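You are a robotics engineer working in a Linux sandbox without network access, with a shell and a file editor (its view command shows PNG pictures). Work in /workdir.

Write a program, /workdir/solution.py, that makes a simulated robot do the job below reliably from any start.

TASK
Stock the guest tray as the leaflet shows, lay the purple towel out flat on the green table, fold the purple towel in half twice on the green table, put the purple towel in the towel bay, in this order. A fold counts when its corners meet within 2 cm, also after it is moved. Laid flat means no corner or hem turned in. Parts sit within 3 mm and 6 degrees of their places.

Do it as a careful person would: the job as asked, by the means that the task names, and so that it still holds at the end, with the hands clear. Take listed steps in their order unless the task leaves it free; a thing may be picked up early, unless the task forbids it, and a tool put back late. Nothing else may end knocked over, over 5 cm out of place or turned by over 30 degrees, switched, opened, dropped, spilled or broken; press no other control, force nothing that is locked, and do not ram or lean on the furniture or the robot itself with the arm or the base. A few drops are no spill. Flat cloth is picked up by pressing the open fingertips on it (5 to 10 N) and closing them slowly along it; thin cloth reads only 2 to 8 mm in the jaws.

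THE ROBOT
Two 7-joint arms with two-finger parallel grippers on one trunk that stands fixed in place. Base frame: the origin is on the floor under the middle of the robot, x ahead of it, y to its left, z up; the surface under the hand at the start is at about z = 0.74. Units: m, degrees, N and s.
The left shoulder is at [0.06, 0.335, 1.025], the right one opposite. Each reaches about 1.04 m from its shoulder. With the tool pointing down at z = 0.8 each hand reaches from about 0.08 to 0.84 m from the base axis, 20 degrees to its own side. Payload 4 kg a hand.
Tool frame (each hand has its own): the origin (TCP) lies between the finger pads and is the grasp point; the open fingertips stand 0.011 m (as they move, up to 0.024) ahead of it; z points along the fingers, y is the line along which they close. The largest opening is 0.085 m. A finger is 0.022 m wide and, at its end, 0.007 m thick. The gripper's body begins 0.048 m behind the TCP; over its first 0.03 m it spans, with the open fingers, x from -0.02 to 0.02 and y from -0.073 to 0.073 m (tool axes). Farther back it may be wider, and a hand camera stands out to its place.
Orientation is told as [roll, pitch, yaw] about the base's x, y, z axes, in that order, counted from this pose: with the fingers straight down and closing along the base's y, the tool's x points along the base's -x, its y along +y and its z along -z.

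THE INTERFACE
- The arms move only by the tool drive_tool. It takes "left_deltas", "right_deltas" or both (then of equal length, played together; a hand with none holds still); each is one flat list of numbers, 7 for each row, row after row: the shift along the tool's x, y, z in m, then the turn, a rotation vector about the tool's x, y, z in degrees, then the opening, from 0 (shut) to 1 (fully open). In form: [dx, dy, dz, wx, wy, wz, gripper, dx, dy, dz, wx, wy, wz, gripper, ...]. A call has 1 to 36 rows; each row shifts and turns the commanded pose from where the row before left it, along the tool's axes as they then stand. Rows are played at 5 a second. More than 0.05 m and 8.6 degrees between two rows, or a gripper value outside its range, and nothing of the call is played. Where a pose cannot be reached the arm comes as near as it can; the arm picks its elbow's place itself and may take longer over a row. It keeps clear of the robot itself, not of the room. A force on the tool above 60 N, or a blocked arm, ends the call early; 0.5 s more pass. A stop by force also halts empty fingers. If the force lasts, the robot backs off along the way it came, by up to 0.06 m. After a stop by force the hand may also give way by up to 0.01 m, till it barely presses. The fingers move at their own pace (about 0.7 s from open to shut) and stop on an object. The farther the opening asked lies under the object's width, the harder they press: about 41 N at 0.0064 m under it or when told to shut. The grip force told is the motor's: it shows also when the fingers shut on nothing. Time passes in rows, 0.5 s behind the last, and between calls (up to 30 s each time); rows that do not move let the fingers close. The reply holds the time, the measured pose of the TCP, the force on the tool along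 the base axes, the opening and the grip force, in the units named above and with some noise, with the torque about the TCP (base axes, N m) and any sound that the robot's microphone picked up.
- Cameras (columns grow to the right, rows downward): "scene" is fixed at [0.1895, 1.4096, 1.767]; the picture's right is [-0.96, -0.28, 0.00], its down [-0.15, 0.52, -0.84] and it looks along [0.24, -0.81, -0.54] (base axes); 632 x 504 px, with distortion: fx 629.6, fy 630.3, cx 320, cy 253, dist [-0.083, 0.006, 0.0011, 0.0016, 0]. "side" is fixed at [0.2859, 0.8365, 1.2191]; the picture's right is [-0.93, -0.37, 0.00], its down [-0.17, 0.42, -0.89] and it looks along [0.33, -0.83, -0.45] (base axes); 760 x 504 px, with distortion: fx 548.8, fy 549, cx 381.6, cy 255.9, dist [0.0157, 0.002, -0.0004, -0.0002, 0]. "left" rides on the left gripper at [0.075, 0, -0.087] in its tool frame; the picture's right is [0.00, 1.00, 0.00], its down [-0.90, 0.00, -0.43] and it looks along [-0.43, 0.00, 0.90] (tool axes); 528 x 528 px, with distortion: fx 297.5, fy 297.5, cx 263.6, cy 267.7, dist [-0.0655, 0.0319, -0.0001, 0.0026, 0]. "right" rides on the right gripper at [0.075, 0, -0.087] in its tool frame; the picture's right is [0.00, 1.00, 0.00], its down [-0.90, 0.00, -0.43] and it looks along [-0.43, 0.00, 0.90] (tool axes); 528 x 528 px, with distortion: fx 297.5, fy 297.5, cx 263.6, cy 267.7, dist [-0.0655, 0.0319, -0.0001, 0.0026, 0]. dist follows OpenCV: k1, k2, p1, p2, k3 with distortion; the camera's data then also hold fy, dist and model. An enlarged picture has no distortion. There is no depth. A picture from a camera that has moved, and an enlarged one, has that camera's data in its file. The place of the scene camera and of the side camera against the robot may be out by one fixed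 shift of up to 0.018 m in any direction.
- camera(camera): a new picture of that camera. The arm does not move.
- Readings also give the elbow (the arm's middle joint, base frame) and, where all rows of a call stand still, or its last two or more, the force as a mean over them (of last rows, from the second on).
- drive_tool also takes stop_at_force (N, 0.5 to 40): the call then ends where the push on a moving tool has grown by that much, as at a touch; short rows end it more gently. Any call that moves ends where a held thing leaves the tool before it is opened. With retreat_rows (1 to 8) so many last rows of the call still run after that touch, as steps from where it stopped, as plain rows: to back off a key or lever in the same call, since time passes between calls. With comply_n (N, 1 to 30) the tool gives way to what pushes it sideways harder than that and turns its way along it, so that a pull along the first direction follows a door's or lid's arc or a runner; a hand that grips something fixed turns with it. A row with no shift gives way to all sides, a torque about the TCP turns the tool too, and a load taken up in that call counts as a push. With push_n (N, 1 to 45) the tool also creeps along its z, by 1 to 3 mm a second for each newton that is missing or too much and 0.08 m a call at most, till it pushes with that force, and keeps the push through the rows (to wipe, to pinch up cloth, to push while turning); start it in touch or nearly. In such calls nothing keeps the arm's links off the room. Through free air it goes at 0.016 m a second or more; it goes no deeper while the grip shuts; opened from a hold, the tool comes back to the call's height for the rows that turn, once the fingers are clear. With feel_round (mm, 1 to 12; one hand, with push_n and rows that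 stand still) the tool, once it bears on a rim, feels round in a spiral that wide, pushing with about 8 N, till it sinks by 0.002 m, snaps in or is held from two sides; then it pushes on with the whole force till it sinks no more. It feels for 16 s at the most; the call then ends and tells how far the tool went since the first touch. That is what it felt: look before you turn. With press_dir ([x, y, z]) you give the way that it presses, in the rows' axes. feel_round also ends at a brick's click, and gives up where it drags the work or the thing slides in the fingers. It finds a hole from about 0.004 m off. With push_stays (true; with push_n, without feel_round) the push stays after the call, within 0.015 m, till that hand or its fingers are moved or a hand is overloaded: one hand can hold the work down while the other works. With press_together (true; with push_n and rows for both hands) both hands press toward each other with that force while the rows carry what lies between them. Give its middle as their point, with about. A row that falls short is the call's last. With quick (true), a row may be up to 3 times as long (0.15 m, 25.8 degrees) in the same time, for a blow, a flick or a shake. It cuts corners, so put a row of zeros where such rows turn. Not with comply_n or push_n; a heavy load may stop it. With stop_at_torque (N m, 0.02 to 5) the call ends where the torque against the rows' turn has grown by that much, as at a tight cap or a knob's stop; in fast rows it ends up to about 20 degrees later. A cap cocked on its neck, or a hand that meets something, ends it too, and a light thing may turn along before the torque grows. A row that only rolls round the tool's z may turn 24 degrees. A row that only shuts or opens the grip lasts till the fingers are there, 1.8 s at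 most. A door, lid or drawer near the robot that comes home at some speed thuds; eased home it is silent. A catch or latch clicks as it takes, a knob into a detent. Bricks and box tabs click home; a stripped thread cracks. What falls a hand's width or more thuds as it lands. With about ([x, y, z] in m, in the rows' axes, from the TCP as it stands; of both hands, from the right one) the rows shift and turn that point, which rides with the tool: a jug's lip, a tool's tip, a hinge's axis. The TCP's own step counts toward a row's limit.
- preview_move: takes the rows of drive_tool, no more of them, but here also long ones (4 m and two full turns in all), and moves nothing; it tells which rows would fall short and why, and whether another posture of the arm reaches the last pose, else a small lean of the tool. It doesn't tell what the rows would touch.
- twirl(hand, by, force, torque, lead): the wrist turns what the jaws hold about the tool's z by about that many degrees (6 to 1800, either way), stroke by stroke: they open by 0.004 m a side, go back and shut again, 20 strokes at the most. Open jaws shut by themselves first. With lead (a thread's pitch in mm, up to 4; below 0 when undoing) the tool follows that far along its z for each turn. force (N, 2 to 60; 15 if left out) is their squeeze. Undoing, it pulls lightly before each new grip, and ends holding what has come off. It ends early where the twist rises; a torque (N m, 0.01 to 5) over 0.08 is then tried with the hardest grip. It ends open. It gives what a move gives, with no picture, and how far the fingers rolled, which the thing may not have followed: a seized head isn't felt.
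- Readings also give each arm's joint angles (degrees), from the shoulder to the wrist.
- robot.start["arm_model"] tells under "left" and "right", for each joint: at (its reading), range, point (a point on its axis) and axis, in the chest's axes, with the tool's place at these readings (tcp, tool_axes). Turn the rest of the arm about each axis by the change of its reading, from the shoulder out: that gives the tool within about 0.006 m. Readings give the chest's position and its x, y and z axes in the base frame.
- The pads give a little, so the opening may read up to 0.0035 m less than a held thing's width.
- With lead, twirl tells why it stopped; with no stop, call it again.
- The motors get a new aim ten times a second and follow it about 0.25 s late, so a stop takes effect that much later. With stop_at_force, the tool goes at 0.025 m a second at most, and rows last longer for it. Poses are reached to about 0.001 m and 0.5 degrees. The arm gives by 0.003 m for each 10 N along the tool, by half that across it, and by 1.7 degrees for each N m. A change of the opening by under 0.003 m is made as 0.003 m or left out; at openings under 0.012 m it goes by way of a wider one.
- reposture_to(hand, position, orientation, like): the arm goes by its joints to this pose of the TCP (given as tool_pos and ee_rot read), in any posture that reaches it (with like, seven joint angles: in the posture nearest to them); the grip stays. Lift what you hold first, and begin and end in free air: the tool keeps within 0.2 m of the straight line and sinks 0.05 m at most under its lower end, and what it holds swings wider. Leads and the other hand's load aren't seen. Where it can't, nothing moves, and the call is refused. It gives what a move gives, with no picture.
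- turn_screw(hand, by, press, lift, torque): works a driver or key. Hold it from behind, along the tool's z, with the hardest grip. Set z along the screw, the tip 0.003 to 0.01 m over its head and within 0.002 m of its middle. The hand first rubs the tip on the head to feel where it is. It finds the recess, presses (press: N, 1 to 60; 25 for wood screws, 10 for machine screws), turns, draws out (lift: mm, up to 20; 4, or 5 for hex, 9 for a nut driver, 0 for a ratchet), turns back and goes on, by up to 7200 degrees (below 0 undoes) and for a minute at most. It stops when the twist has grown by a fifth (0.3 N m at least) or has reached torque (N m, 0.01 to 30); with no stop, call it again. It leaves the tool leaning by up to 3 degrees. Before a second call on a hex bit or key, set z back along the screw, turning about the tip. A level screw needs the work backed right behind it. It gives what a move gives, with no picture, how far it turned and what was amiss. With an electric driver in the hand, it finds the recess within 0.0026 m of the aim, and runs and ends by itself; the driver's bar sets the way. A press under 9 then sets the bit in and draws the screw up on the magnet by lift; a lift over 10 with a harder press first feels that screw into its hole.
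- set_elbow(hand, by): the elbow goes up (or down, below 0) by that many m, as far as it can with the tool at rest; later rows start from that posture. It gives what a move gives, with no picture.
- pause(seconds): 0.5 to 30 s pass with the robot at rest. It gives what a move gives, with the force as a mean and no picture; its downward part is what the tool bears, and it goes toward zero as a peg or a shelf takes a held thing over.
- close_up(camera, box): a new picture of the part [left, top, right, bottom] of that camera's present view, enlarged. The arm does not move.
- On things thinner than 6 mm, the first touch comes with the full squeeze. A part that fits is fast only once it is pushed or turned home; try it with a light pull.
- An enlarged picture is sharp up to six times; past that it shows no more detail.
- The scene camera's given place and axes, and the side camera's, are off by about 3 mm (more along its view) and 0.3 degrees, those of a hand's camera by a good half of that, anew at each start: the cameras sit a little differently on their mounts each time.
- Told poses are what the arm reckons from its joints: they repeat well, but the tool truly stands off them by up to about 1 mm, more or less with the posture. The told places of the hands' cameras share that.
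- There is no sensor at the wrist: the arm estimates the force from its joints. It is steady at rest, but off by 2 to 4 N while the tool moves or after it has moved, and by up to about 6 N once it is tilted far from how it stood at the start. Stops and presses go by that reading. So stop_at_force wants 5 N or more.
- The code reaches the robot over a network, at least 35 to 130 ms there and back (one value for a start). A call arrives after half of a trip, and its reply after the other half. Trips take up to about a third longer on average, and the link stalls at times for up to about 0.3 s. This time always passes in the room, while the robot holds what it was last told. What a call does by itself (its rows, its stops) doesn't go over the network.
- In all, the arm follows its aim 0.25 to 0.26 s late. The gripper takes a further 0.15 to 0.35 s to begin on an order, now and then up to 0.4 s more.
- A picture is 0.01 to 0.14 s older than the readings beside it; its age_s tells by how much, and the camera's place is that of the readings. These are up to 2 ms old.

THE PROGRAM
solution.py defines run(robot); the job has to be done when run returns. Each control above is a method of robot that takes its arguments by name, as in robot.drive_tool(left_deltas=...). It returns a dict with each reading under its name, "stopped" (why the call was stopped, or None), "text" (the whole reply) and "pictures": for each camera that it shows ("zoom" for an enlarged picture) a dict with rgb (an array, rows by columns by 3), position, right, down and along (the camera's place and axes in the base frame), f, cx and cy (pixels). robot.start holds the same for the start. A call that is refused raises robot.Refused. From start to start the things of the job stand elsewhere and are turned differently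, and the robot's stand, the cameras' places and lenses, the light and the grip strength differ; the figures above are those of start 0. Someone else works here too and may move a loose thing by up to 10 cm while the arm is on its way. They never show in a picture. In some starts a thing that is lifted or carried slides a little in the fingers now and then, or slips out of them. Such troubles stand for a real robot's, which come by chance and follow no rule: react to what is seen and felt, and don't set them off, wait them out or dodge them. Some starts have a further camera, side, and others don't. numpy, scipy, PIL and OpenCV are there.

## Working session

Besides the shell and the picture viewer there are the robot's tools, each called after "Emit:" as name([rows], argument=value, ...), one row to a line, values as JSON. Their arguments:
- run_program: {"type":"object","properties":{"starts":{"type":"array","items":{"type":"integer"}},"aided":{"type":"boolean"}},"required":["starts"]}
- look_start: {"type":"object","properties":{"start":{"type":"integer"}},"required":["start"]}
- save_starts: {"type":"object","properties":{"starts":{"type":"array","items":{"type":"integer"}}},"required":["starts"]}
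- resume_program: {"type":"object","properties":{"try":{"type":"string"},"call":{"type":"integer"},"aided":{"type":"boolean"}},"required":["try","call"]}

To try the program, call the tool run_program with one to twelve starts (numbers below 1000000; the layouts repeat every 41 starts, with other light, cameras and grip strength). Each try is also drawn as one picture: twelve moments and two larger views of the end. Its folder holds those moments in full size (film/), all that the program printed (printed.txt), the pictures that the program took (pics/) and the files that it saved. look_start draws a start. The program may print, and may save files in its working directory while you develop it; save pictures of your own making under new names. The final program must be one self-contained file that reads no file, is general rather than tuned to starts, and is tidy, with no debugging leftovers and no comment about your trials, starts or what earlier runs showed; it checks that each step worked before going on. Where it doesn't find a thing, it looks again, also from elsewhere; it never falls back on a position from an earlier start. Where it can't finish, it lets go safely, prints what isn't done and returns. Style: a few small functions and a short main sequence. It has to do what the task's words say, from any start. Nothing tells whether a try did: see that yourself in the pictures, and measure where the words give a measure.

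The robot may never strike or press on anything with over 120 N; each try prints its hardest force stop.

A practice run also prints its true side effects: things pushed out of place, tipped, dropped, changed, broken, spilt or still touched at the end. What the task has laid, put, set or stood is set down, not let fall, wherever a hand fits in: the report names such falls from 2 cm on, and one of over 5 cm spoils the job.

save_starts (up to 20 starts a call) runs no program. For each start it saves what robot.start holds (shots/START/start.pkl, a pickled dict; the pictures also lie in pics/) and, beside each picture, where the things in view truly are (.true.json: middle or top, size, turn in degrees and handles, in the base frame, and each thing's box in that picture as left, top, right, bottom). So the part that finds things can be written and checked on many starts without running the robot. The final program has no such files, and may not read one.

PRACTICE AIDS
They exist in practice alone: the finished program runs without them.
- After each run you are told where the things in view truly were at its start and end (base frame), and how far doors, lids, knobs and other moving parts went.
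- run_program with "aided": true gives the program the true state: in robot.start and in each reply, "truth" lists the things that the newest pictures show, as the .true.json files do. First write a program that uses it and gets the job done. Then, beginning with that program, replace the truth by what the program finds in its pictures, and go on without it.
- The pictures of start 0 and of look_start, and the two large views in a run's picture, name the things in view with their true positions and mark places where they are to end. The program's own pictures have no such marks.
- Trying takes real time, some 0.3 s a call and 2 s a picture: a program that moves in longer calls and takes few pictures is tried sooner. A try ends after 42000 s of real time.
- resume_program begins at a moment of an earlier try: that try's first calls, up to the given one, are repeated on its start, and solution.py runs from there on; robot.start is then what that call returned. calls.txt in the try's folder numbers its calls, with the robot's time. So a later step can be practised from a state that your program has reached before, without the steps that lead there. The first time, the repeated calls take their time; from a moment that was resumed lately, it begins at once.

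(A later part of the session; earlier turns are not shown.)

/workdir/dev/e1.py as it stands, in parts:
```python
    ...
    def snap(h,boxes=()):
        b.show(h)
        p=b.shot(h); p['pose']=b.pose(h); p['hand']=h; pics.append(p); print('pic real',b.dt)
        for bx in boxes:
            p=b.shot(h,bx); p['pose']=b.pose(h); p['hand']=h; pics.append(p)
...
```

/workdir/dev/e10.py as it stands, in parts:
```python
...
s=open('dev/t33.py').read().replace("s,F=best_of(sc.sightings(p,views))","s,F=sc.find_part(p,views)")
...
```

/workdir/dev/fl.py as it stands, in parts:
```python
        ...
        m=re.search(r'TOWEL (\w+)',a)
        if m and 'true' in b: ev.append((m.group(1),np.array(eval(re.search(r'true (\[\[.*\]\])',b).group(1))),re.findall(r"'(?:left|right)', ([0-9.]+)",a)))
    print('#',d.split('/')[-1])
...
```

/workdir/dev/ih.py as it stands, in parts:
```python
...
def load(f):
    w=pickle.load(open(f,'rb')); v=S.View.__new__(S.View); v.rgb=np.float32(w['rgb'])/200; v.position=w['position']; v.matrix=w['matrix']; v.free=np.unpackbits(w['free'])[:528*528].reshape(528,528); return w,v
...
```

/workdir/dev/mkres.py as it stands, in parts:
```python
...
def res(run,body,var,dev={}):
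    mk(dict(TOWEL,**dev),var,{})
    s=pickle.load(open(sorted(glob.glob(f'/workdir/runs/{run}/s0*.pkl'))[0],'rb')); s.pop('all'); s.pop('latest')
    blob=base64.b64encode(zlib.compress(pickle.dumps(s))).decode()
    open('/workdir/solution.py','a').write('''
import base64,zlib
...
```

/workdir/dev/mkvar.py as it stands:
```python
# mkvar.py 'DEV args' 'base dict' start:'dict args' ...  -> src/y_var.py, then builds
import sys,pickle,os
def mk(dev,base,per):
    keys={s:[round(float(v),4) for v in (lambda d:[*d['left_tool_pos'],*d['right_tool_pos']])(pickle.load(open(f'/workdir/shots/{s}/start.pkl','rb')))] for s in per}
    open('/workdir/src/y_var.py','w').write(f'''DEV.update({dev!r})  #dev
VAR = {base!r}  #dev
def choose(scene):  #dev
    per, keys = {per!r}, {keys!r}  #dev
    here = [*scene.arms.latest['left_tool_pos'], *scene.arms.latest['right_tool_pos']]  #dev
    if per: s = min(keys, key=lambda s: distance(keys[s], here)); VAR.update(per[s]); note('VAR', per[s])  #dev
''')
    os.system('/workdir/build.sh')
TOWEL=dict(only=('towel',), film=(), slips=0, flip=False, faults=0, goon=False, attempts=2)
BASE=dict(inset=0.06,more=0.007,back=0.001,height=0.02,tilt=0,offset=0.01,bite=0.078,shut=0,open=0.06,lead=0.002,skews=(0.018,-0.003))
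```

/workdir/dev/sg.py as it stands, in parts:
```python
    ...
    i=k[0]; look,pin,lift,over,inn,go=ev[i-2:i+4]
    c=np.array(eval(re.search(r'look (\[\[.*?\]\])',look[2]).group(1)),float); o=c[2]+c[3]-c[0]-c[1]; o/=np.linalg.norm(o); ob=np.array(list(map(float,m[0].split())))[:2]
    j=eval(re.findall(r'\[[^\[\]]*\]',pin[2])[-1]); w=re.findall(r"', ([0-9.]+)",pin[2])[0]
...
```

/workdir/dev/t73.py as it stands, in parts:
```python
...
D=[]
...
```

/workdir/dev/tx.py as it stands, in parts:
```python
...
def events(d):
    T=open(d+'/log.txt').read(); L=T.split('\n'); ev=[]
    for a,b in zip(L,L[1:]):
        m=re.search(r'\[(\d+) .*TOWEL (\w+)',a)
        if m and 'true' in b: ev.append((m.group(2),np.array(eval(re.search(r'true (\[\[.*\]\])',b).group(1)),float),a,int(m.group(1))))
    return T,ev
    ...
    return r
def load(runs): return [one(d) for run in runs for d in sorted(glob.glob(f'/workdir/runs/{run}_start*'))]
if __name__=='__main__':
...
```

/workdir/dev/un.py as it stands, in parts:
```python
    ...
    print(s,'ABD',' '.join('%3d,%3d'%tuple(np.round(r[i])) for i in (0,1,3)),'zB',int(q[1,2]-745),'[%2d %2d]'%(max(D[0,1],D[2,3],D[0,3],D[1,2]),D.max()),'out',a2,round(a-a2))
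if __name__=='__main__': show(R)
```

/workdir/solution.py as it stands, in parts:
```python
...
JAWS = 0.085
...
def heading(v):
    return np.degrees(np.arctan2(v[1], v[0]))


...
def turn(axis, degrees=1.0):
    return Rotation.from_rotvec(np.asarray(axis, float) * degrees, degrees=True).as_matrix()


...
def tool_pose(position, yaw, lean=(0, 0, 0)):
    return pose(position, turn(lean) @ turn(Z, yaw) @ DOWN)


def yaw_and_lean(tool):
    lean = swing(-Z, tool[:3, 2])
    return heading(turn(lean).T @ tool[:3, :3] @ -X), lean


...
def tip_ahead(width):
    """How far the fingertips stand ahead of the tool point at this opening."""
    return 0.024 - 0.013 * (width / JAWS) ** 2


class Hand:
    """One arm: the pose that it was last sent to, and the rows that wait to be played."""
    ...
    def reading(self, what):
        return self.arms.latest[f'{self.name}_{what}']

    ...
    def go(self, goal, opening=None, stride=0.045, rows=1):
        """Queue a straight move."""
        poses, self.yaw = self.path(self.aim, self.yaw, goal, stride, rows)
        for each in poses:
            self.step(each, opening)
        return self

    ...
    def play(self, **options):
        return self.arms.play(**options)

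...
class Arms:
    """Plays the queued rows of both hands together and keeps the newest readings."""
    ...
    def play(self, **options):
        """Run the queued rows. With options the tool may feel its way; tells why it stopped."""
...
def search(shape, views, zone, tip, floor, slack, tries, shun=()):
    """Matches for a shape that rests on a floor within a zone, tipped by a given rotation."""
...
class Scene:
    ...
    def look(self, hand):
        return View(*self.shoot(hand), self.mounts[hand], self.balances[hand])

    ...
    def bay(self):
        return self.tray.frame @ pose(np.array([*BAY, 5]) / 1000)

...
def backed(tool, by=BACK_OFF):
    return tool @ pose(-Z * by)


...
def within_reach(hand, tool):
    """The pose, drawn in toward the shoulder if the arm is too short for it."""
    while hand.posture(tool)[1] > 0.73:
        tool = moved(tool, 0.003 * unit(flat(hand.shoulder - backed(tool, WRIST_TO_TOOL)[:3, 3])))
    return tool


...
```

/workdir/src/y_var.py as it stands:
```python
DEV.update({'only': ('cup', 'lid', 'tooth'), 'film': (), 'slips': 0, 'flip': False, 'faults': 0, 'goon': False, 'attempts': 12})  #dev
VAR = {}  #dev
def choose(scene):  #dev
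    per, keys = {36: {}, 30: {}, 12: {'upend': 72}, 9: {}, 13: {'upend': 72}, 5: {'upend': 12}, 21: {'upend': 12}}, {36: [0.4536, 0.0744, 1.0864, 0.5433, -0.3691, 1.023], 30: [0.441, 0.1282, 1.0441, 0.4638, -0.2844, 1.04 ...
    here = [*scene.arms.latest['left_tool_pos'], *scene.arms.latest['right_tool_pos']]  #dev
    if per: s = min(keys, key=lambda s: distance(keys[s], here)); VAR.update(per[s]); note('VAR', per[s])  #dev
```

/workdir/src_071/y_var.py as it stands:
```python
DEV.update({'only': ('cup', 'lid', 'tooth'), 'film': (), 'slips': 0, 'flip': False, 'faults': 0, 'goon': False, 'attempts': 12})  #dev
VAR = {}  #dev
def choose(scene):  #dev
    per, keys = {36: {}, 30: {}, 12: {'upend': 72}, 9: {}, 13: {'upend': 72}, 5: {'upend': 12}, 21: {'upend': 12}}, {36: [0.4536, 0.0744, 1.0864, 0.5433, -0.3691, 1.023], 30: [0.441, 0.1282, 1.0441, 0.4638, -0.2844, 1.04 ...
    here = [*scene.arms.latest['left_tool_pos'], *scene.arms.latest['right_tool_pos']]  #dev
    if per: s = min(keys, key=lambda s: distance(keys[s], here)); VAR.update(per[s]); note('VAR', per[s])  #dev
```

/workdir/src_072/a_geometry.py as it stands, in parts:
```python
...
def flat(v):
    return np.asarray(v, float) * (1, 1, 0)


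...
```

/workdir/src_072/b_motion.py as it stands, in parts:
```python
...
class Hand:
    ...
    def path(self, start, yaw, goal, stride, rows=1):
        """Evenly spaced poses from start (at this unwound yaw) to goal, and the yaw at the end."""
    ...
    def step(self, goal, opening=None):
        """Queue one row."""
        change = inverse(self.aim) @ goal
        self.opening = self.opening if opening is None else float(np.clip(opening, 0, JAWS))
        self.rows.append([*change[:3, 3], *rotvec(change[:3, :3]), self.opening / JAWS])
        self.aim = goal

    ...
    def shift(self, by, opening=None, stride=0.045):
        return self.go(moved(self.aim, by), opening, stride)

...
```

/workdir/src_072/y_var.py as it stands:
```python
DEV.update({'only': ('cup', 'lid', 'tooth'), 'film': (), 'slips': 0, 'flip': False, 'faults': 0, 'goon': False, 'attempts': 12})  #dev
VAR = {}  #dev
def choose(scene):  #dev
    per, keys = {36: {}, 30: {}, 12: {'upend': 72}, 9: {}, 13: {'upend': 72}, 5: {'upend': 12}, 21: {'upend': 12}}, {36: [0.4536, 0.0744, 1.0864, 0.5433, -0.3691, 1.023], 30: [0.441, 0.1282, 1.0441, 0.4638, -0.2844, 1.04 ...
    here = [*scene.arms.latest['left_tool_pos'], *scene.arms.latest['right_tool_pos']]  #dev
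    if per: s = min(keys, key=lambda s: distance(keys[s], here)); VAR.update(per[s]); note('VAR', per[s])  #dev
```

```bash
cd /workdir; grep -h "true" runs/070_start495/log.txt | tail -8 | cut -c1-160; cat > dev/sk.py <<'E'
# resume experiment: light strokes on the stowed towel
from mkvar import *
def build(body):
    mk(dict(TOWEL),{},{})
    open('/workdir/solution.py','a').write('''
def state(robot,tag,hand):
    r=robot.camera(camera='right'); T={t['name']:t for t in r['truth']}; t=T['purple towel']
    q=np.array(t['own_corners'])*1000
    if 'o' not in DEV:
        b=T['towel bay']; bay=np.array(b.get('centre') or b.get('top')); d=q.mean(0)/1000-bay; a=heading(d)+45; yaw=b['yaw']
        a=yaw+90*round((a-yaw)/90); DEV['o']=turn(Z,a)@X; DEV['bay']=np.array([*bay[:2],0.745])
    o=DEV['o']; n=np.cross(o,Z); rr=(q-q[2])@np.array([n,o]).T; D=np.linalg.norm(rr[:,None]-rr[None],axis=-1)
    print(tag,'ABD',' '.join('%3d,%3d'%tuple(np.round(rr[i])) for i in (0,1,3)),'C',np.int32((q[2]-DEV['bay']*1000)@np.array([n,o]).T),'z',np.int32(q[:,2]-745),'top',int(t['top_z']*1000-745),'[%d]'%D.max())
    cv2.imwrite('k_%s.jpg'%tag.replace(' ','_'),r['pictures']['right']['rgb'][...,2::-1])
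def stroke(robot,hand,way,width=0,lean=0,stride=0.008,**opt):
    o=DEV['o']; n=np.cross(o,Z); yaw=yaw_and_lean(DEV['home'])[0]
    at=lambda a,b,h: backed(tool_pose(DEV['bay']+(n*a+o*b+Z*h)/1000,yaw,np.cross(Z,o)*lean),tip_ahead(width))
    hand.go(at(*way[0][:2],60),width).play(); hand.go(at(*way[0]),stride=0.008).play(); f=hand.reading('force')
    for w in way[1:]: hand.go(at(*w),stride=stride)
    hand.play(**opt); g=hand.reading('force'); hand.go(at(*way[-1][:2],60),stride=0.012).go(DEV['home'],JAWS).play()
    state(robot,str(way).replace(' ',''),hand); print('      force',f,g)
def run(robot):
    arms=Arms.__new__(Arms); arms.robot=robot; arms.latest=robot.start if 'left_tool_pos' in robot.start else robot.pause(seconds=0.5)
    arms.left,arms.right=arms.hands=Hand(arms,'left',1),Hand(arms,'right',-1); hand=arms.right
    hand.go(within_reach(hand,tool_pose(hand.aim[:3,3]+0.08*Z,yaw_and_lean(hand.aim)[0])),JAWS).play(); DEV['home']=hand.aim
    state(robot,'start',hand)
    %s
''' .replace('    %s\n','    '+body+'\n'))
if __name__=='__main__': build(sys.argv[1])
E
cd dev; python3 sk.py "for h in (34,31,28,26,24,22): stroke(robot,hand,[(-10,-30,h),(50,60,h)])"; tail -4 ../solution.py; python3 -c "
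import json;print([t for t in json.load(open('/workdir/shots/0/pics/000_scene.true.json')) if 'towel' in str(t)][:3])" 2>&1 | cut -c1-900; ls ../shots/0 ../shots/0/pics
```

```text
[276 575 958]    true [[296, -282, 750], [303, -274, 761], [299, -272, 743], [296, -268, 748]] 0.28 0.785
[284 582 968]    true [[296, -282, 750], [303, -274, 761], [299, -272, 743], [296, -268, 748]] 0.28 0.785
[289 595 1004]    true [[304, -246, 764], [311, -218, 807], [303, -241, 750], [302, -239, 767]] 0.22 0.807
[290 598 1024]    true [[307, -139, 903], [317, -107, 941], [306, -133, 887], [306, -132, 903]] 0.11 0.941
[291 602 1049]    true [[478, -424, 909], [494, -393, 948], [475, -417, 894], [477, -417, 909]] 0.11 0.948
[292 606 1077]    true [[423, -525, 793], [447, -482, 805], [418, -537, 773], [420, -524, 787]] 0.21 0.817
[293 609 1089]    true [[399, -568, 757], [407, -552, 766], [402, -558, 748], [403, -559, 754]] 0.27 0.782
[295 614 1095]    true [[399, -568, 757], [407, -552, 766], [402, -558, 748], [403, -559, 754]] 0.27 0.782
2174 solution.py
    arms.left,arms.right=arms.hands=Hand(arms,'left',1),Hand(arms,'right',-1); hand=arms.right
    hand.go(within_reach(hand,tool_pose(hand.aim[:3,3]+0.08*Z,yaw_and_lean(hand.aim)[0])),JAWS).play(); DEV['home']=hand.aim
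    state(robot,'start',hand)
    for h in (34,31,28,26,24,22): stroke(robot,hand,[(-10,-30,h),(50,60,h)])
[]
../shots/0:
pics
start.pkl

../shots/0/pics:
000_left.json
000_left.png
000_left.true.json
000_right.json
000_right.png
000_right.true.json
000_scene.json
000_scene.png
000_scene.true.json
000_side.json
000_side.png
000_side.true.json
```

```bash
cd /workdir; python3 -c "
import json;d=json.load(open('shots/0/pics/000_scene.true.json')); d=d if isinstance(d,list) else [x for v in d.values() if isinstance(v,list) for x in v]
for t in d:
    if 'towel' in str(t): print(t)" | cut -c1-600
```

```text
{'name': 'purple towel', 'centre': [0.604, 0.005, 0.754], 'corners': [[0.489, -0.117, 0.743], [0.687, -0.168, 0.758], [0.731, 0.129, 0.743], [0.484, 0.175, 0.744]], 'top_z': 0.783, 'own_corners': [[0.731, 0.129, 0.743], [0.484, 0.175, 0.744], [0.489, -0.117, 0.743], [0.687, -0.168, 0.758]], 'lies_open': 0.62, 'box': [260, 230, 367, 318]}
{'name': 'towel bay', 'top': [0.619, -0.47, 0.745], 'size': [0.194, 0.194], 'yaw': 20.0}
```

Emit:
resume_program(try="072_start1130", call=402, aided=true)

```text
start 1130: the program ran to its end; ended at 884 s after 32 calls; force stops 0; side effects: none; picture: runs/073_start1130/film.png
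truly, at the start (base frame, m): guest tray middle [0.605, -0.347, 0.753], turned -34.0 degrees; green rinsing cup middle [0.607, 0.427, 0.784], turned -101.0 degrees; green cup lid middle [0.519, 0.444, 0.761], turned -101.0 degrees; shampoo bottle middle [0.664, 0.299, 0.79], turned -101.0 degrees; body wash bottle middle [0.595, 0.312, 0.79], turned -101.0 degrees; white soap dish middle [0.436, 0.337, 0.756], turned -126.0 degrees; yellow soap bar middle [0.416, 0.45, 0.758], turned 105.0 degrees; toothbrush box middle [0.694, 0.431, 0.827], turned -101.0 degrees; toothbrush box middle [0.683, 0.372, 0.827], turned -101.0 degrees; purple towel middle [0.578, 0.075, 0.754], its own corners [[0.721, 0.178, 0.743], [0.483, 0.259, 0.744], [0.447, -0.03, 0.743], [0.636, -0.108, 0.758]], 63% lying open; green table top [0.77, 0.05, 0.74], turned -90.0 degrees; towel bay top [0.566, -0.405, 0.745], turned -34.0 degrees; grey parts board middle [0.562, 0.38, 0.753], turned -101.0 degrees
truly, at the end (base frame, m): guest tray middle [0.605, -0.347, 0.753], turned -34.0 degrees; green rinsing cup middle [0.629, -0.201, 0.791], turned -109.0 degrees; green cup lid middle [0.629, -0.202, 0.836], turned -100.0 degrees; shampoo bottle middle [0.653, -0.3, 0.788], turned -33.0 degrees; body wash bottle middle [0.705, -0.335, 0.788], turned -35.0 degrees; white soap dish middle [0.594, -0.261, 0.769], turned 146.0 degrees; yellow soap bar middle [0.593, -0.261, 0.776], turned 146.0 degrees; toothbrush box middle [0.693, -0.236, 0.825], turned -34.0 degrees; toothbrush box middle [0.743, -0.269, 0.825], turned 146.0 degrees; purple towel middle [0.561, -0.412, 0.759], its own corners [[0.449, -0.427, 0.757], [0.461, -0.404, 0.768], [0.454, -0.415, 0.748], [0.454, -0.414,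 0.754]], 27% lying open; green table top [0.77, 0.05, 0.74], turned -90.0 degrees; towel bay top [0.566, -0.406, 0.745], turned -34.0 degrees; grey parts board middle [0.562, 0.38, 0.753], turned -101.0 degrees
truly, parts that move: brown carton left bottom flap turns from 90 (shut) to 0 (open) degrees: 0 at the start, 0 to 0 on the way, 0 at the end; brown carton front bottom flap turns from 90 (shut) to 0 (open) degrees: 0 at the start, 0 to 0 on the way, 0 at the end; brown carton back bottom flap turns from 90 (shut) to 0 (open) degrees: 0 at the start, 0 to 0 on the way, 0 at the end
start ABD  -3, 14  -2,-12   1, -1 C [88 69] z [11 23  3  9] top 46 [25]
[(-10,-30,34),(50,60,34)] ABD  -3, 14  -2,-12   1, -1 C [88 69] z [11 23  3  9] top 46 [25]
      force [2.8, -3.5, 1.7] [2.0, -1.1, 1.8]
[(-10,-30,31),(50,60,31)] ABD  -3, 14  -2,-12   1, -1 C [88 69] z [11 23  3  9] top 46 [25]
      force [0.4, -1.7, 0.5] [3.4, 0.7, 0.2]
[(-10,-30,28),(50,60,28)] ABD  -3, 14  -2,-12   1, -1 C [88 69] z [11 23  3  9] top 46 [25]
      force [1.4, -0.3, 2.2] [1.7, -0.6, 0.0]
[(-10,-30,26),(50,60,26)] ABD  -3, 14  -2,-12   1, -1 C [88 69] z [11 23  3  9] top 46 [25]
      force [0.8, -0.6, 1.3] [1.9, -1.0, 0.9]
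[(-10,-30,24),(50,60,24)] ABD  -3, 14  -2,-12   1, -1 C [88 69] z [12 23  3  9] top 46 [25]
      force [1.6, -2.5, 1.6] [1.1, -0.9, 0.9]
[(-10,-30,22),(50,60,22)] ABD  -3, 13   0,-13   1, -1 C [87 70] z [12 23  3  9] top 46 [25]
      force [0.7, -0.2, 0.7] [1.6, -0.4, 1.7]
```

```bash
cd /workdir/dev; python3 sk.py "for w in ([(0,-75,36),(0,-10,28)],[(0,-75,30),(0,-10,26)],[(-30,-70,27),(30,30,22),(50,55,22)],[(0,-10,20),(45,55,20)],[(0,-10,18),(45,55,18)],[(0,-10,16),(45,55,16)]): stroke(robot,hand,w)"
```

```text
2174 solution.py
```

Emit:
resume_program(try="072_start1130", call=402, aided=true)

```text
start 1130: the program ran to its end; ended at 883 s after 32 calls; force stops 0; side effects: none; picture: runs/074_start1130/film.png
truly, at the start (base frame, m): guest tray middle [0.605, -0.347, 0.753], turned -34.0 degrees; green rinsing cup middle [0.607, 0.427, 0.784], turned -101.0 degrees; green cup lid middle [0.519, 0.444, 0.761], turned -101.0 degrees; shampoo bottle middle [0.664, 0.299, 0.79], turned -101.0 degrees; body wash bottle middle [0.595, 0.312, 0.79], turned -101.0 degrees; white soap dish middle [0.436, 0.337, 0.756], turned -126.0 degrees; yellow soap bar middle [0.416, 0.45, 0.758], turned 105.0 degrees; toothbrush box middle [0.694, 0.431, 0.827], turned -101.0 degrees; toothbrush box middle [0.683, 0.372, 0.827], turned -101.0 degrees; purple towel middle [0.578, 0.075, 0.754], its own corners [[0.721, 0.178, 0.743], [0.483, 0.259, 0.744], [0.447, -0.03, 0.743], [0.636, -0.108, 0.758]], 63% lying open; green table top [0.77, 0.05, 0.74], turned -90.0 degrees; towel bay top [0.566, -0.405, 0.745], turned -34.0 degrees; grey parts board middle [0.562, 0.38, 0.753], turned -101.0 degrees
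truly, at the end (base frame, m): guest tray middle [0.601, -0.349, 0.753], turned -35.0 degrees; green rinsing cup middle [0.628, -0.203, 0.791], turned -110.0 degrees; green cup lid middle [0.627, -0.203, 0.836], turned -101.0 degrees; shampoo bottle middle [0.65, -0.302, 0.788], turned -34.0 degrees; body wash bottle middle [0.702, -0.338, 0.788], turned -36.0 degrees; white soap dish middle [0.591, -0.262, 0.769], turned 145.0 degrees; yellow soap bar middle [0.591, -0.262, 0.776], turned 145.0 degrees; toothbrush box middle [0.692, -0.239, 0.825], turned -35.0 degrees; toothbrush box middle [0.741, -0.273, 0.825], turned 145.0 degrees; purple towel middle [0.468, -0.439, 0.775], its own corners [[0.407, -0.45, 0.743], [0.386, -0.448, 0.774], [0.428, -0.431, 0.753], [0.417, -0.448, 0.751]], 22% lying open; green table top [0.77, 0.05, 0.74], turned -90.0 degrees; towel bay top [0.561, -0.407, 0.745], turned -35.0 degrees; grey parts board middle [0.562, 0.38, 0.753], turned -101.0 degrees
start ABD  -3, 14  -2,-12   1, -1 C [88 69] z [11 23  3  9] top 46 [25]
[(0,-75,36),(0,-10,28)] ABD  -3, 14  -1,-13   1, -1 C [88 69] z [11 23  3  9] top 43 [26]
      force [2.3, -2.6, 1.8] [2.5, -1.2, 0.1]
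[(0,-75,30),(0,-10,26)] ABD  -4, 13   0,-14   1, -1 C [87 80] z [11 23  3  9] top 41 [26]
      force [0.3, -1.7, 0.6] [1.9, -0.3, -0.6]
[(-30,-70,27),(30,30,22),(50,55,22)] ABD  -9, 34   5, 27  -4, 26 C [93 97] z [18 55 13 21] top 59 [35]
      force [0.3, -1.6, 2.5] [6.5, 2.2, 3.0]
[(0,-10,20),(45,55,20)] ABD  -6, 30  10, 31   0, 24 C [95 98] z [12 48 15 20] top 55 [32]
      force [1.7, -2.2, 2.0] [3.5, 0.5, 0.1]
[(0,-10,18),(45,55,18)] ABD  -6, 29  14, 40  -1, 25 C [100  96] z [ 3 36 16 14] top 62 [42]
      force [3.0, -2.4, 1.7] [2.7, -0.3, 1.6]
[(0,-10,16),(45,55,16)] ABD   7, 27  25, 38   0, 20 C [100  97] z [-2 29  8  6] top 66 [45]
      force [1.4, -3.1, 0.5] [2.9, -1.2, 1.0]
```

```bash
cd /workdir/dev; python3 - <<'E'
s=open('sk.py').read()
s=s.replace("def run(robot):\n    arms=","""def snap(robot,tag):
    cv2.imwrite('m%02d_%s.jpg'%(DEV.setdefault('k',0),tag),robot.camera(camera='right')['pictures']['right']['rgb'][...,2::-1]); DEV['k']+=1
def tug(robot,hand,inset=22,bite=45,outer=18,inner=18,pull=(0,15),lift=6,diag=0,gap=5,film=False):
    o=DEV['o']; n=np.cross(o,Z); yaw=yaw_and_lean(DEV['home'])[0]; B=DEV['q'][1]/1000
    d=turn(Z,-diag)@o; yaw=yaw-diag
    edge=flat(B)+Z*0.745+(-n*inset/1000 if not diag else 0)+d*gap/1000
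    pin=edge-d*bite/1000+Z*inner/1000
    def at(width,shift=0*Z):
        tilt=np.arctan2((inner-outer)/1000,max(width,0.02))
        mid=pin+(d*np.cos(tilt)-Z*np.sin(tilt))*width/2+shift
        return backed(tool_pose(mid,yaw,np.cross(Z,d)*np.degrees(tilt)),tip_ahead(width))
    w0=bite/1000
    hand.go(at(w0,0.04*Z),w0).play(); hand.go(at(w0),stride=0.008).play(); f=hand.reading('force')
    if film: snap(robot,'down')
    widths=w0*np.clip(np.arange(13,-4,-1)/11,0,1)
    for leading,width in zip(widths[1:],widths): hand.step(at((leading+width)/2),width)
    hand.play(); w=hand.reading('width'); 
    if film: snap(robot,'shut')
    sh=(n*pull[0]+o*pull[1])/1000
    hand.go(at(0,lift/1000*Z),stride=0.004).go(at(0,sh+lift/1000*Z),stride=0.004).play()
    if film: snap(robot,'pulled')
    for width in np.array([1,2,3,4,4])/4*w0: hand.step(at(width,sh+(lift+3)/1000*Z),width)
    hand.shift(0.04*Z,stride=0.01).go(DEV['home'],JAWS).play()
    state(robot,'tug%d'%DEV.setdefault('t',0),hand); DEV['t']+=1; print('      force',f,'width',w)
def run(robot):
    arms=""")
s=s.replace("    o=DEV['o']; n=np.cross(o,Z); rr=","    DEV['q']=q; o=DEV['o']; n=np.cross(o,Z); rr=")
open('sk.py','w').write(s)
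E
python3 sk.py "tug(robot,hand,film=True); tug(robot,hand,pull=(0,10),film=True)"
```

```text
2174 solution.py
```

Emit:
resume_program(try="072_start1130", call=402, aided=true)

```text
start 1130: the program ran to its end; ended at 856 s after 20 calls; force stops 0; side effects: none; picture: runs/075_start1130/film.png
truly, at the start (base frame, m): guest tray middle [0.605, -0.347, 0.753], turned -34.0 degrees; green rinsing cup middle [0.607, 0.427, 0.784], turned -101.0 degrees; green cup lid middle [0.519, 0.444, 0.761], turned -101.0 degrees; shampoo bottle middle [0.664, 0.299, 0.79], turned -101.0 degrees; body wash bottle middle [0.595, 0.312, 0.79], turned -101.0 degrees; white soap dish middle [0.436, 0.337, 0.756], turned -126.0 degrees; yellow soap bar middle [0.416, 0.45, 0.758], turned 105.0 degrees; toothbrush box middle [0.694, 0.431, 0.827], turned -101.0 degrees; toothbrush box middle [0.683, 0.372, 0.827], turned -101.0 degrees; purple towel middle [0.578, 0.075, 0.754], its own corners [[0.721, 0.178, 0.743], [0.483, 0.259, 0.744], [0.447, -0.03, 0.743], [0.636, -0.108, 0.758]], 63% lying open; green table top [0.77, 0.05, 0.74], turned -90.0 degrees; towel bay top [0.566, -0.405, 0.745], turned -34.0 degrees; grey parts board middle [0.562, 0.38, 0.753], turned -101.0 degrees
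truly, at the end (base frame, m): guest tray middle [0.605, -0.347, 0.753], turned -34.0 degrees; green rinsing cup middle [0.629, -0.201, 0.791], turned -109.0 degrees; green cup lid middle [0.629, -0.202, 0.836], turned -100.0 degrees; shampoo bottle middle [0.653, -0.3, 0.788], turned -33.0 degrees; body wash bottle middle [0.705, -0.335, 0.788], turned -35.0 degrees; white soap dish middle [0.594, -0.261, 0.769], turned 146.0 degrees; yellow soap bar middle [0.593, -0.261, 0.776], turned 146.0 degrees; toothbrush box middle [0.693, -0.236, 0.825], turned -34.0 degrees; toothbrush box middle [0.743, -0.269, 0.825], turned 146.0 degrees; purple towel middle [0.557, -0.414, 0.76], its own corners [[0.455, -0.414, 0.76], [0.457, -0.416, 0.782], [0.451, -0.424, 0.748], [0.451, -0.423, 0.754]], 26% lying open; green table top [0.77, 0.05, 0.74], turned -90.0 degrees; towel bay top [0.566, -0.406, 0.745], turned -34.0 degrees; grey parts board middle [0.562, 0.38, 0.753], turned -101.0 degrees
start ABD  -3, 14  -2,-12   1, -1 C [88 69] z [11 23  3  9] top 46 [25]
tug0 ABD  -1, -4  -1,-11   1, -1 C [86 76] z [15 31  3  9] top 46 [10]
      force [2.8, -2.3, 3.4] width 0.0088
tug1 ABD   2,-11  -1,-10   1, -1 C [85 79] z [15 37  3  9] top 47 [10]
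      force [1.3, 0.0, 3.0] width 0.0079
```

```bash
cd /workdir; cat > dev/ks.py <<'E'
import sys,glob,cv2,numpy as np,os
d=sorted(glob.glob('/workdir/runs/*_start*'))[-1] if len(sys.argv)<2 else glob.glob(f'/workdir/runs/{sys.argv[1]}_start*')[0]
f=sorted(glob.glob(d+'/[km]*.jpg'),key=lambda p:(os.path.basename(p)[0],p)); ims=[]
for p in f:
    im=cv2.imread(p)[20:440,54:474].copy(); cv2.putText(im,os.path.basename(p)[:-4],(4,16),0,0.55,(0,0,255),2); ims.append(im)
while len(ims)%3: ims.append(ims[0]*0)
cv2.imwrite('/workdir/view/a.png',np.vstack([np.hstack(ims[i:i+3]) for i in range(0,len(ims),3)]))
E
python3 dev/ks.py
```

```text
(no output)
```

View /workdir/view/a.png

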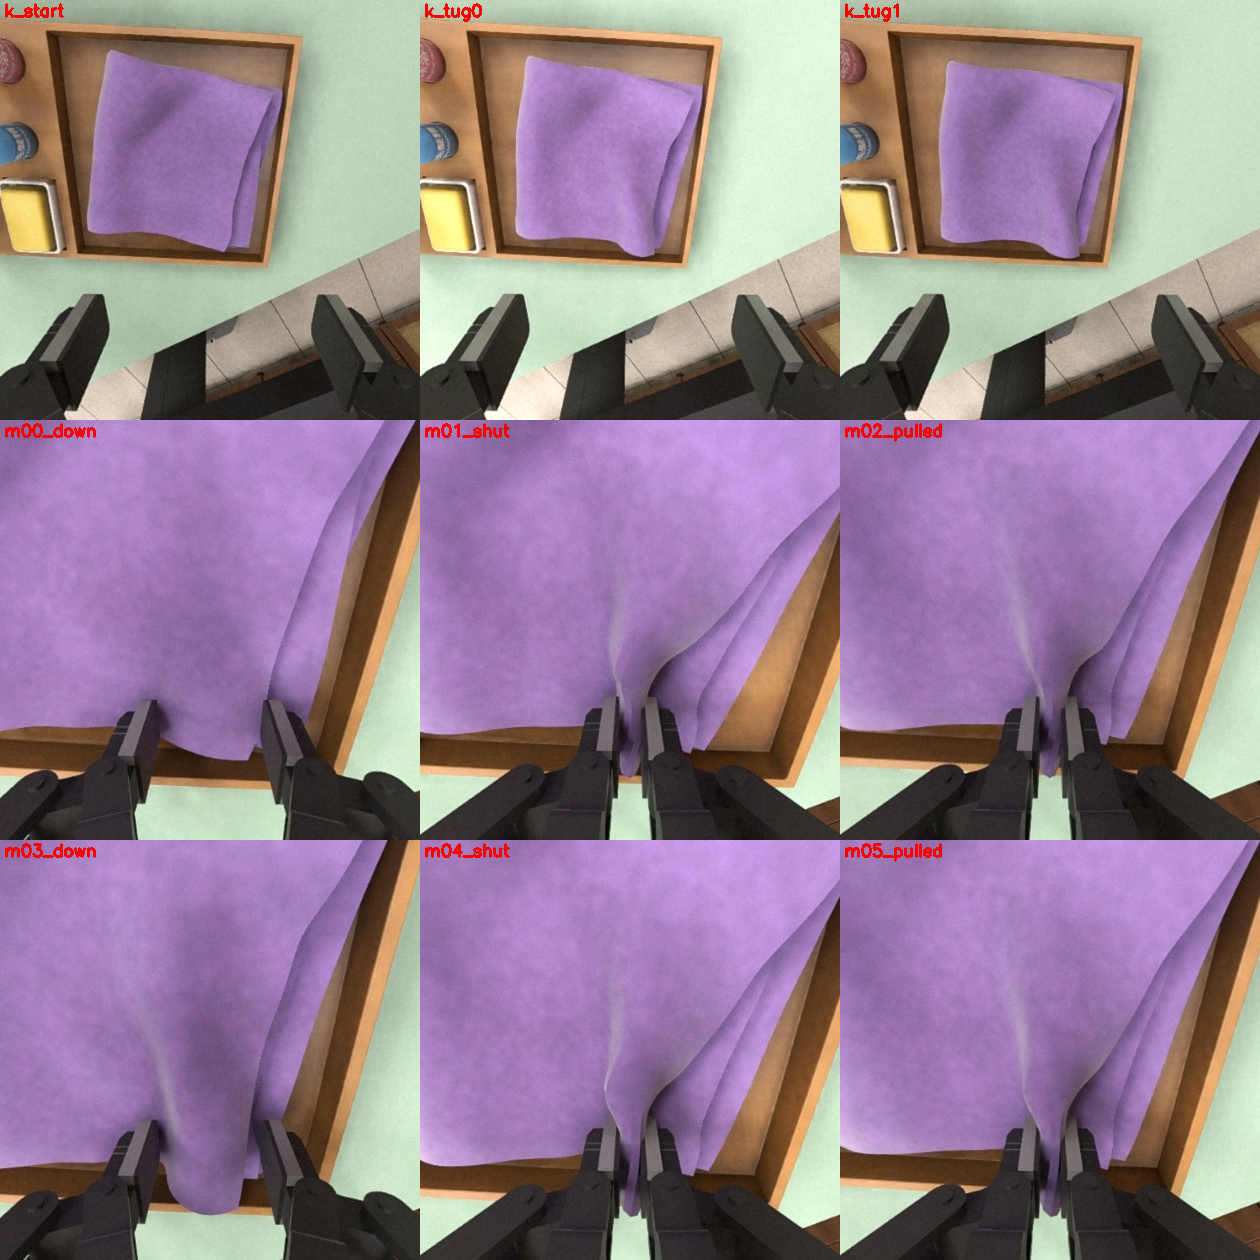

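```bash
cd /workdir/dev; cat > f1.py <<'E'
from tx import *
rows=[]
for run in sys.argv[1:]:
  for d in sorted(glob.glob(f'/workdir/runs/{run}_start*')):
    try: T,ev=events(d); src=open(d+'/solution.py').read()
    except Exception: continue
    t=[i for i,e in enumerate(ev) if e[0]=='turned']
    if len(t)<1: continue
    i=t[0]; look=[e for e in ev[:i] if e[0]=='look'][-1]; pin=ev[i-1]; after=ev[i+1]
    sk=eval(re.search(r'SKEWS = (\(.*?\))',src).group(1))[0]*1000
    m=np.array(eval(re.search(r'look (\[\[.*?\]\])',look[2]).group(1)),float); q0=look[1][:,:2]; q1=after[1][:,:2]
    r=(m[2]-m[1])/np.linalg.norm(m[2]-m[1]); n=np.array([r[1],-r[0]]); F=np.array([n,r]).T
    e=(m-q0)@F; mv=(q1-q0)@F; AB=(q1[0]-q1[1])@F; DC=(q1[3]-q1[2])@F
    w=re.findall(r"'(?:left|right)', ([0-9.]+)",pin[2]); L=np.linalg.norm(q0-np.roll(q0,-1,0),axis=1)
    tu=(ev[i][1][0,:2]-m[1])@F; pz=(pin[1][0,:2]-q0[0])@F; shear=((q0[0]-q0[1])@F)[1]
    draws=sum(x[0]=='laid' for x in ev[:i])
    row=dict(inset=AB[1]-sk+16,over=AB[0],eA=e[0,1],eB=e[1,1],eBn=e[1,0],eAn=e[0,0],mB=mv[1,1],mBn=mv[1,0],w=float(w[0])*1000,shear=shear,Lfar=L[3],Lleft=L[0],Lnear=L[1],yaw=np.degrees(np.arctan2(r[0],-r[1])),draws=draws,pinA=pz[1],pinAn=pz[0],tuA=tu[1]-sk+16,tuAn=tu[0],DC=DC[1],DCn=DC[0],x=m[1,0],y=m[1,1])
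    rows.append(row)
    if len(rows)==1: print(' '*10,' '.join('%5s'%k for k in row))
    print(d.split('/')[-1].replace('start','').ljust(10),' '.join('%5.0f'%v if k!='w' else '%5.1f'%v for k,v in row.items()))
K=list(rows[0]); M=np.array([[r[k] for k in K] for r in rows]); C=np.corrcoef(M.T)
for name,v in (('mean',M.mean(0)),('sd',M.std(0)),('c inset',C[0]),('c over',C[1])): print(name.ljust(10),' '.join('%5.1f'%x if name[0]!='c' else '%5.2f'%x for x in v))
E
python3 f1.py 053 054 055 056 060 062 063 064 065 067 068 069 070
```

```text
           inset  over    eA    eB   eBn   eAn    mB   mBn     w shear  Lfar Lleft Lnear   yaw draws  pinA pinAn   tuA  tuAn    DC   DCn     x     y
053_12        10     2    -1    -6    -1    -1    -7   -10   4.4   -11   317   315   309    -1     2     1    42    15   -44     1     3   401    77
053_30        16     5     1     5     1     1    -2    -1   3.9   -12   316   314   312    -1     2    -0    44    14   -44    -2     0   401   100
053_34        16    -0     1     3    -1    -0    -1     0   4.1   -12   317   315   311    -1     2     1    43    16   -43    -5    -5   401   145
053_36        17     3     2     2    -1    -1    -3    -3   5.6    11   310   316   309     0     1     1    41    14   -45    -1    -4   413    68
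053_4         13    -6    -2     1     1    -0    -1     2   4.4     8   310   307   308     4     1     2    43    16   -43    -3     3   344   105
053_7         11    -3    -2    -1    -1    -1    -4    -3   4.5    15   306   311   308     1     1     1    44    14   -44     4    -2   416    86
053_8          8     1    -2    -2     1    -0    -3    -1   4.4     5   311   313   309     4     1    -0    43    14   -44     2     4   341   117
054_0         13     4     0    -2    -0    -1    -2    -0   4.4    10   308   312   306     2     1     1    42    16   -41     4     3   349   201
054_14        13    -2    -0    -1     0    -1    -1    -1   6.9   -11   314   316   309    -0     2     0    41    16   -42    -0    -9   407   188
054_2         13     1    -0     2    -1    -1    -1     0   5.9   -11   318   313   312    -0     2     1    43    15   -45     1     1   307    42
054_21        11     1    -0    -3    -2    -2    -4    -3   4.3    10   308   317   309    -1     1     1    43    14   -44     1    -0   415   190
054_32        13    -0    -1    -3     0    -1    -1     0   5.5    -6   316   314   311    -1     2     2    42    17   -43    -1    -6   306   196
054_38        13     1     0    -0    -2     1    -3    -3   4.3    -6   316   316   311    -1     2     1    44    14   -44    -1    -1   306   130
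054_5         13     2    -1    -1     2    -0    -3    -0   4.4     7   309   310   306     2     1     1    42    14   -44     4     1   353    87
055_1         14    -6    -1     2    -2    -2    -2    -2   4.3    -5   316   315   311    -1     2     1    44    15   -46    -5    -5   297    66
055_16        15     6     2    -0     1     0    -4    -2   5.9     8   309   314   308     4     1     1    42    14   -44     3     1   345   246
055_17         9    -3     2    -4    -1    -2    -1     0   7.3    -2   314   312   311    -1     2     1    40    13   -42    -5     5   403    64
055_18        14    -2    -1     2    -2    -2    -1    -1   6.5   -10   317   314   311     0     2     2    41    15   -44     1    -2   401   227
055_19        15     2    -1    -1     0    -1    -2    -2   5.9    -9   316   315   313    -1     2    -1    42    15   -44    -1    -2   352   103
055_6         11     1     0    -3    -2     0    -4    -3   5.3   -16   315   317   309     0     2     1    41    14   -44     1    -1   302    82
055_9         15    -1    -1     1    -1    -1    -2    -1   4.4    -7   317   311   311    -2     2     1    43    16   -43    -4    -2   413    83
056_335       10    -3    -2    -3     2    -0    -1    -0   5.3    11   311   311   304     3     1     1    42    16   -42    -1    -8   396    66
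056_339       10     2    -0    -4     0    -1    -2    -2   6.4    -3   316   315   313    -1     2     2    41    14   -43    -4    -2   303    89
056_343        4     2     1    -7     2    -0    -1     1   4.4    -5   315   311   308    -1     2     1    43    15   -45     0     5   403    75
056_352       10     1     0    -1     0     1    -1     1   4.5   -11   317   312   313    -1     2     2    43    15   -43    -5     3   441   169
056_358       22    11    -2     2    -0     2    -3    -1   6.5   -17   317   313   309    -1     2     4    43    18   -44     4     2   404    96
056_362       11    -1     0    -2    -1     0    -1    -0   4.0   -13   318   315   311     1     2     2    43    15   -43    -4    -6   392   149
056_364       14     4     0     0     1     0    -3    -3   5.1    10   307   316   309    -0     1     1    42    16   -45     1    -0   411    63
060_0         13     4     1    -1    -0    -1    -2    -0   4.4    10   308   312   307     3     1     1    42    14   -41     2     3   349   200
060_2          7     2    -1    -5    -0    -0    -1    -1   4.6    -6   317   316   311     5     3    -1    43    15   -43    -5     2   280    43
060_21        13    -6    -1    -2    -1    -2    -4    -1   4.3     6   308   312   307     2     1     1    42    15   -45     1     1   399   181
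060_32        12    -4    -1    -1    -1     0     0     0   6.1    -8   319   313   313     0     2     3    42    17   -44    -1    -1   305   197
060_38         8    -0    -2    -4     1     1     0     0   5.6    -3   318   314   311    -1     2     1    43    18   -44    -3     1   305   136
060_5         14     3    -0     1     4     1    -2    -0   4.4    11   310   311   305     3     1     0    43    17   -44     2     2   344    96
063_10        14     3    -1    -0     1    -1    -3    -1   4.4     9   309   313   307    11     1    -1    43    13   -43     0    -2   396   -11
063_11         1   -16     1    -1    -1    -3    -6   -14   4.8   -10   318   314   312    -1     2     2    40    12   -42    -4    -2   304    86
063_15        14    -2    -1     3    -1     0    -3    -2   4.3   -13   317   311   312    -1     2     1    43    15   -43    -5    -2   406    66
063_3          6    -1     0    -4     0     1    -1     0   4.4    -5   315   312   310    -2     2     0    43    14   -43    -6     6   309    49
063_35         9     2     0    -3    -1     0    -1    -1   4.5   -16   316   316   310    -1     2    -1    43    15   -45     2    -4   403    79
063_40        12    -2     0     0    -4    -2    -4    -2   5.9   -14   309   318   305     2     1     1    42    13   -45     1    -7   407    87
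063_6          9     4     0    -2     1     0    -1    -1   6.5   -10   315   316   314    -1     2     1    40    14   -43    -3     3   305    81
064_10         9    -6     0    -4     0     0    -1     2   4.4   -13   317   312   309    13     2     2    44    15   -43    -8     2   399   -23
064_15        16    -0    -0     3    -1    -1    -2    -2   4.3   -12   317   314   312    -1     2     3    44    14   -44    -6    -5   403    66
064_24         7     1    -1    -7     1     0    -2     1   4.4   -12   317   312   310    -1     2     1    43    16   -44    -6     2   444   172
064_26        13    -4    -1    -1    -1    -1    -1    -2   6.9    -2   318   316   312    -1     2    -0    42    14   -43    -4    -4   276   110
064_35         9     2    -2    -2     1    -1    -1    -1   4.7   -17   316   314   310    -1     2     1    43    17   -45     3    -7   402    75
064_38        16     4    -2     3     1     1    -1     0   4.3    -8   317   313   311     0     2     1    43    18   -42    -2     1   306   129
064_40        15    -4    -0    -1    -4    -3     0     0   6.3   -15   318   316   312    -0     2     2    40    15   -43    -2    -7   407    94
067_399        7    -2    -0    -6     0    -2    -2     0   4.3   -15   317   312   308    -1     2     2    43    15   -43    -5    -3   411   105
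067_413        9     2     0    -3     0     0    -1    -1   4.4    -3   315   314   312    -1     2     2    43    14   -43    -3     1   305    48
067_425       11     4    -1    -3     1    -1    -2    -2   4.5     1   314   315   315    -0     2    -1    41    15   -43    -2     1   399    73
067_430       14     2    -0     2    -1    -1    -2     0   4.5   -13   316   311   310    -2     2     1    43    16   -42    -3     0   358    81
067_438       15    -8     1     0     0     0    -2    -2   5.9    15   306   314   310     0     1     2    42    15   -43     1     2   313   136
067_441       13     1    -1    -1     1    -1    -4    -0   4.4     9   307   312   306     3     1     1    43    15   -44     3    -1   396   229
067_445       11    -4     1     0    -1    -1    -3    -3   4.3   -10   317   317   311     0     2     2    43    13   -45     0    -2   398    76
069_0         10     3     2    -3    -0     0    -2    -0   4.4    11   308   311   307     3     1     2    42    16   -42     3     0   349   203
069_14        16     2     0     2    -1    -2    -5    -4   6.3   -15   297   312   306     2     1    -0    41    17   -44     2    -1   415   174
069_2         13    -5    -1    -0    -4    -2    -1     3   4.6   -20   317   307   311    -3     2     3    43    16   -43    -3    -2   318    43
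069_21        12    -3    -1    -2    -1    -3    -3    -0   4.3     7   310   310   307     3     1     3    42    15   -45     3    -4   399   182
069_32        11     2    -2    -5    -1    -1    -3    -4   4.3    -7   315   315   313    -1     2     1    43    19   -44     1    -3   305   207
069_38        10     1    -2    -3     0     1    -0    -1   4.3    -3   317   314   312    -1     2     2    44    18   -43    -5     6   305   134
069_5         16     3    -2    -2     1     1    -4    -0   4.4     9   307   312   306     2     1     0    43    17   -43     2     3   348    95
070_495       10     1    -0    -2    -2    -1    -3    -3   4.4    -6   316   317   312    -2     2     2    43    14   -44    -4     1   309    45
070_499       14     4     1     0     0    -0    -2    -2   4.4    11   307   316   311    -0     1     3    43    17   -44    -1     2   411    72
070_502       15     4     2    -1     2     0    -4     0   4.1     9   309   311   307    13     1     1    42    13   -43     1     1   388   -11
070_505       17     1    -2     0     0    -0    -3    -2   4.0    -1   313   314   310     4     1     1    43    18   -44    -3     2   345   123
070_507       10     2    -0    -3    -1    -1    -2    -3   4.7    -5   316   314   313    -1     2     1    42    15   -42    -4     5   403    75
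070_512       13    -0    -1    -2     0     0    -3    -3   4.4    -8   317   315   312    -0     2     0    43    15   -44    -4    -2   351    87
070_516       16    -0    -0     1    -1    -1    -3    -1   6.4   -15   318   313   310    -1     2     3    42    15   -43    -1    -6   443   162
070_520       12    -1     1    -2     2     0    -3     1   4.5     6   308   307   305     1     1     1    42    15   -44     4     0   304   131
070_522       17     4     0     3    -1     0    -3    -2   4.4    -8   316   315   312    -0     2     0    43    14   -44    -1    -1   400    96
070_525       13     0     0    -2    -0    -1    -2    -1   5.3    -5   316   315   312     4     2     1    41    15   -43    -5     2   395    32
070_527       13    -2    -1     0     0    -2     0     0   6.0   -10   317   314   313    -0     2     1    41    14   -44    -4    -3   400    72
070_528       12     2     0    -2     1     0    -2    -1   4.4    10   306   316   310    -0     1     0    43    15   -44     1     3   410    67
mean        12.2   0.1  -0.3  -1.2  -0.3  -0.6  -2.2  -1.3   4.9  -3.4 313.6 313.5 310.0   0.8   1.7   1.2  42.4  15.1 -43.7  -1.2  -0.5 366.9 107.6
sd           3.3   3.7   1.1   2.5   1.4   1.0   1.4   2.3   0.9   9.6   4.4   2.4   2.4   3.0   0.5   1.0   1.0   1.4   1.0   3.0   3.4  46.4  58.3
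c inset     1.00  0.36 -0.06  0.73 -0.10  0.14 -0.08  0.18  0.15  0.07 -0.20  0.02 -0.09  0.06 -0.26  0.12  0.09  0.25 -0.10  0.25 -0.21  0.19  0.12
c over      0.36  1.00  0.04  0.05  0.34  0.51 -0.01  0.20 -0.07  0.09 -0.16  0.14 -0.05  0.02 -0.09 -0.20  0.16  0.23 -0.08  0.33  0.26  0.12  0.05
```

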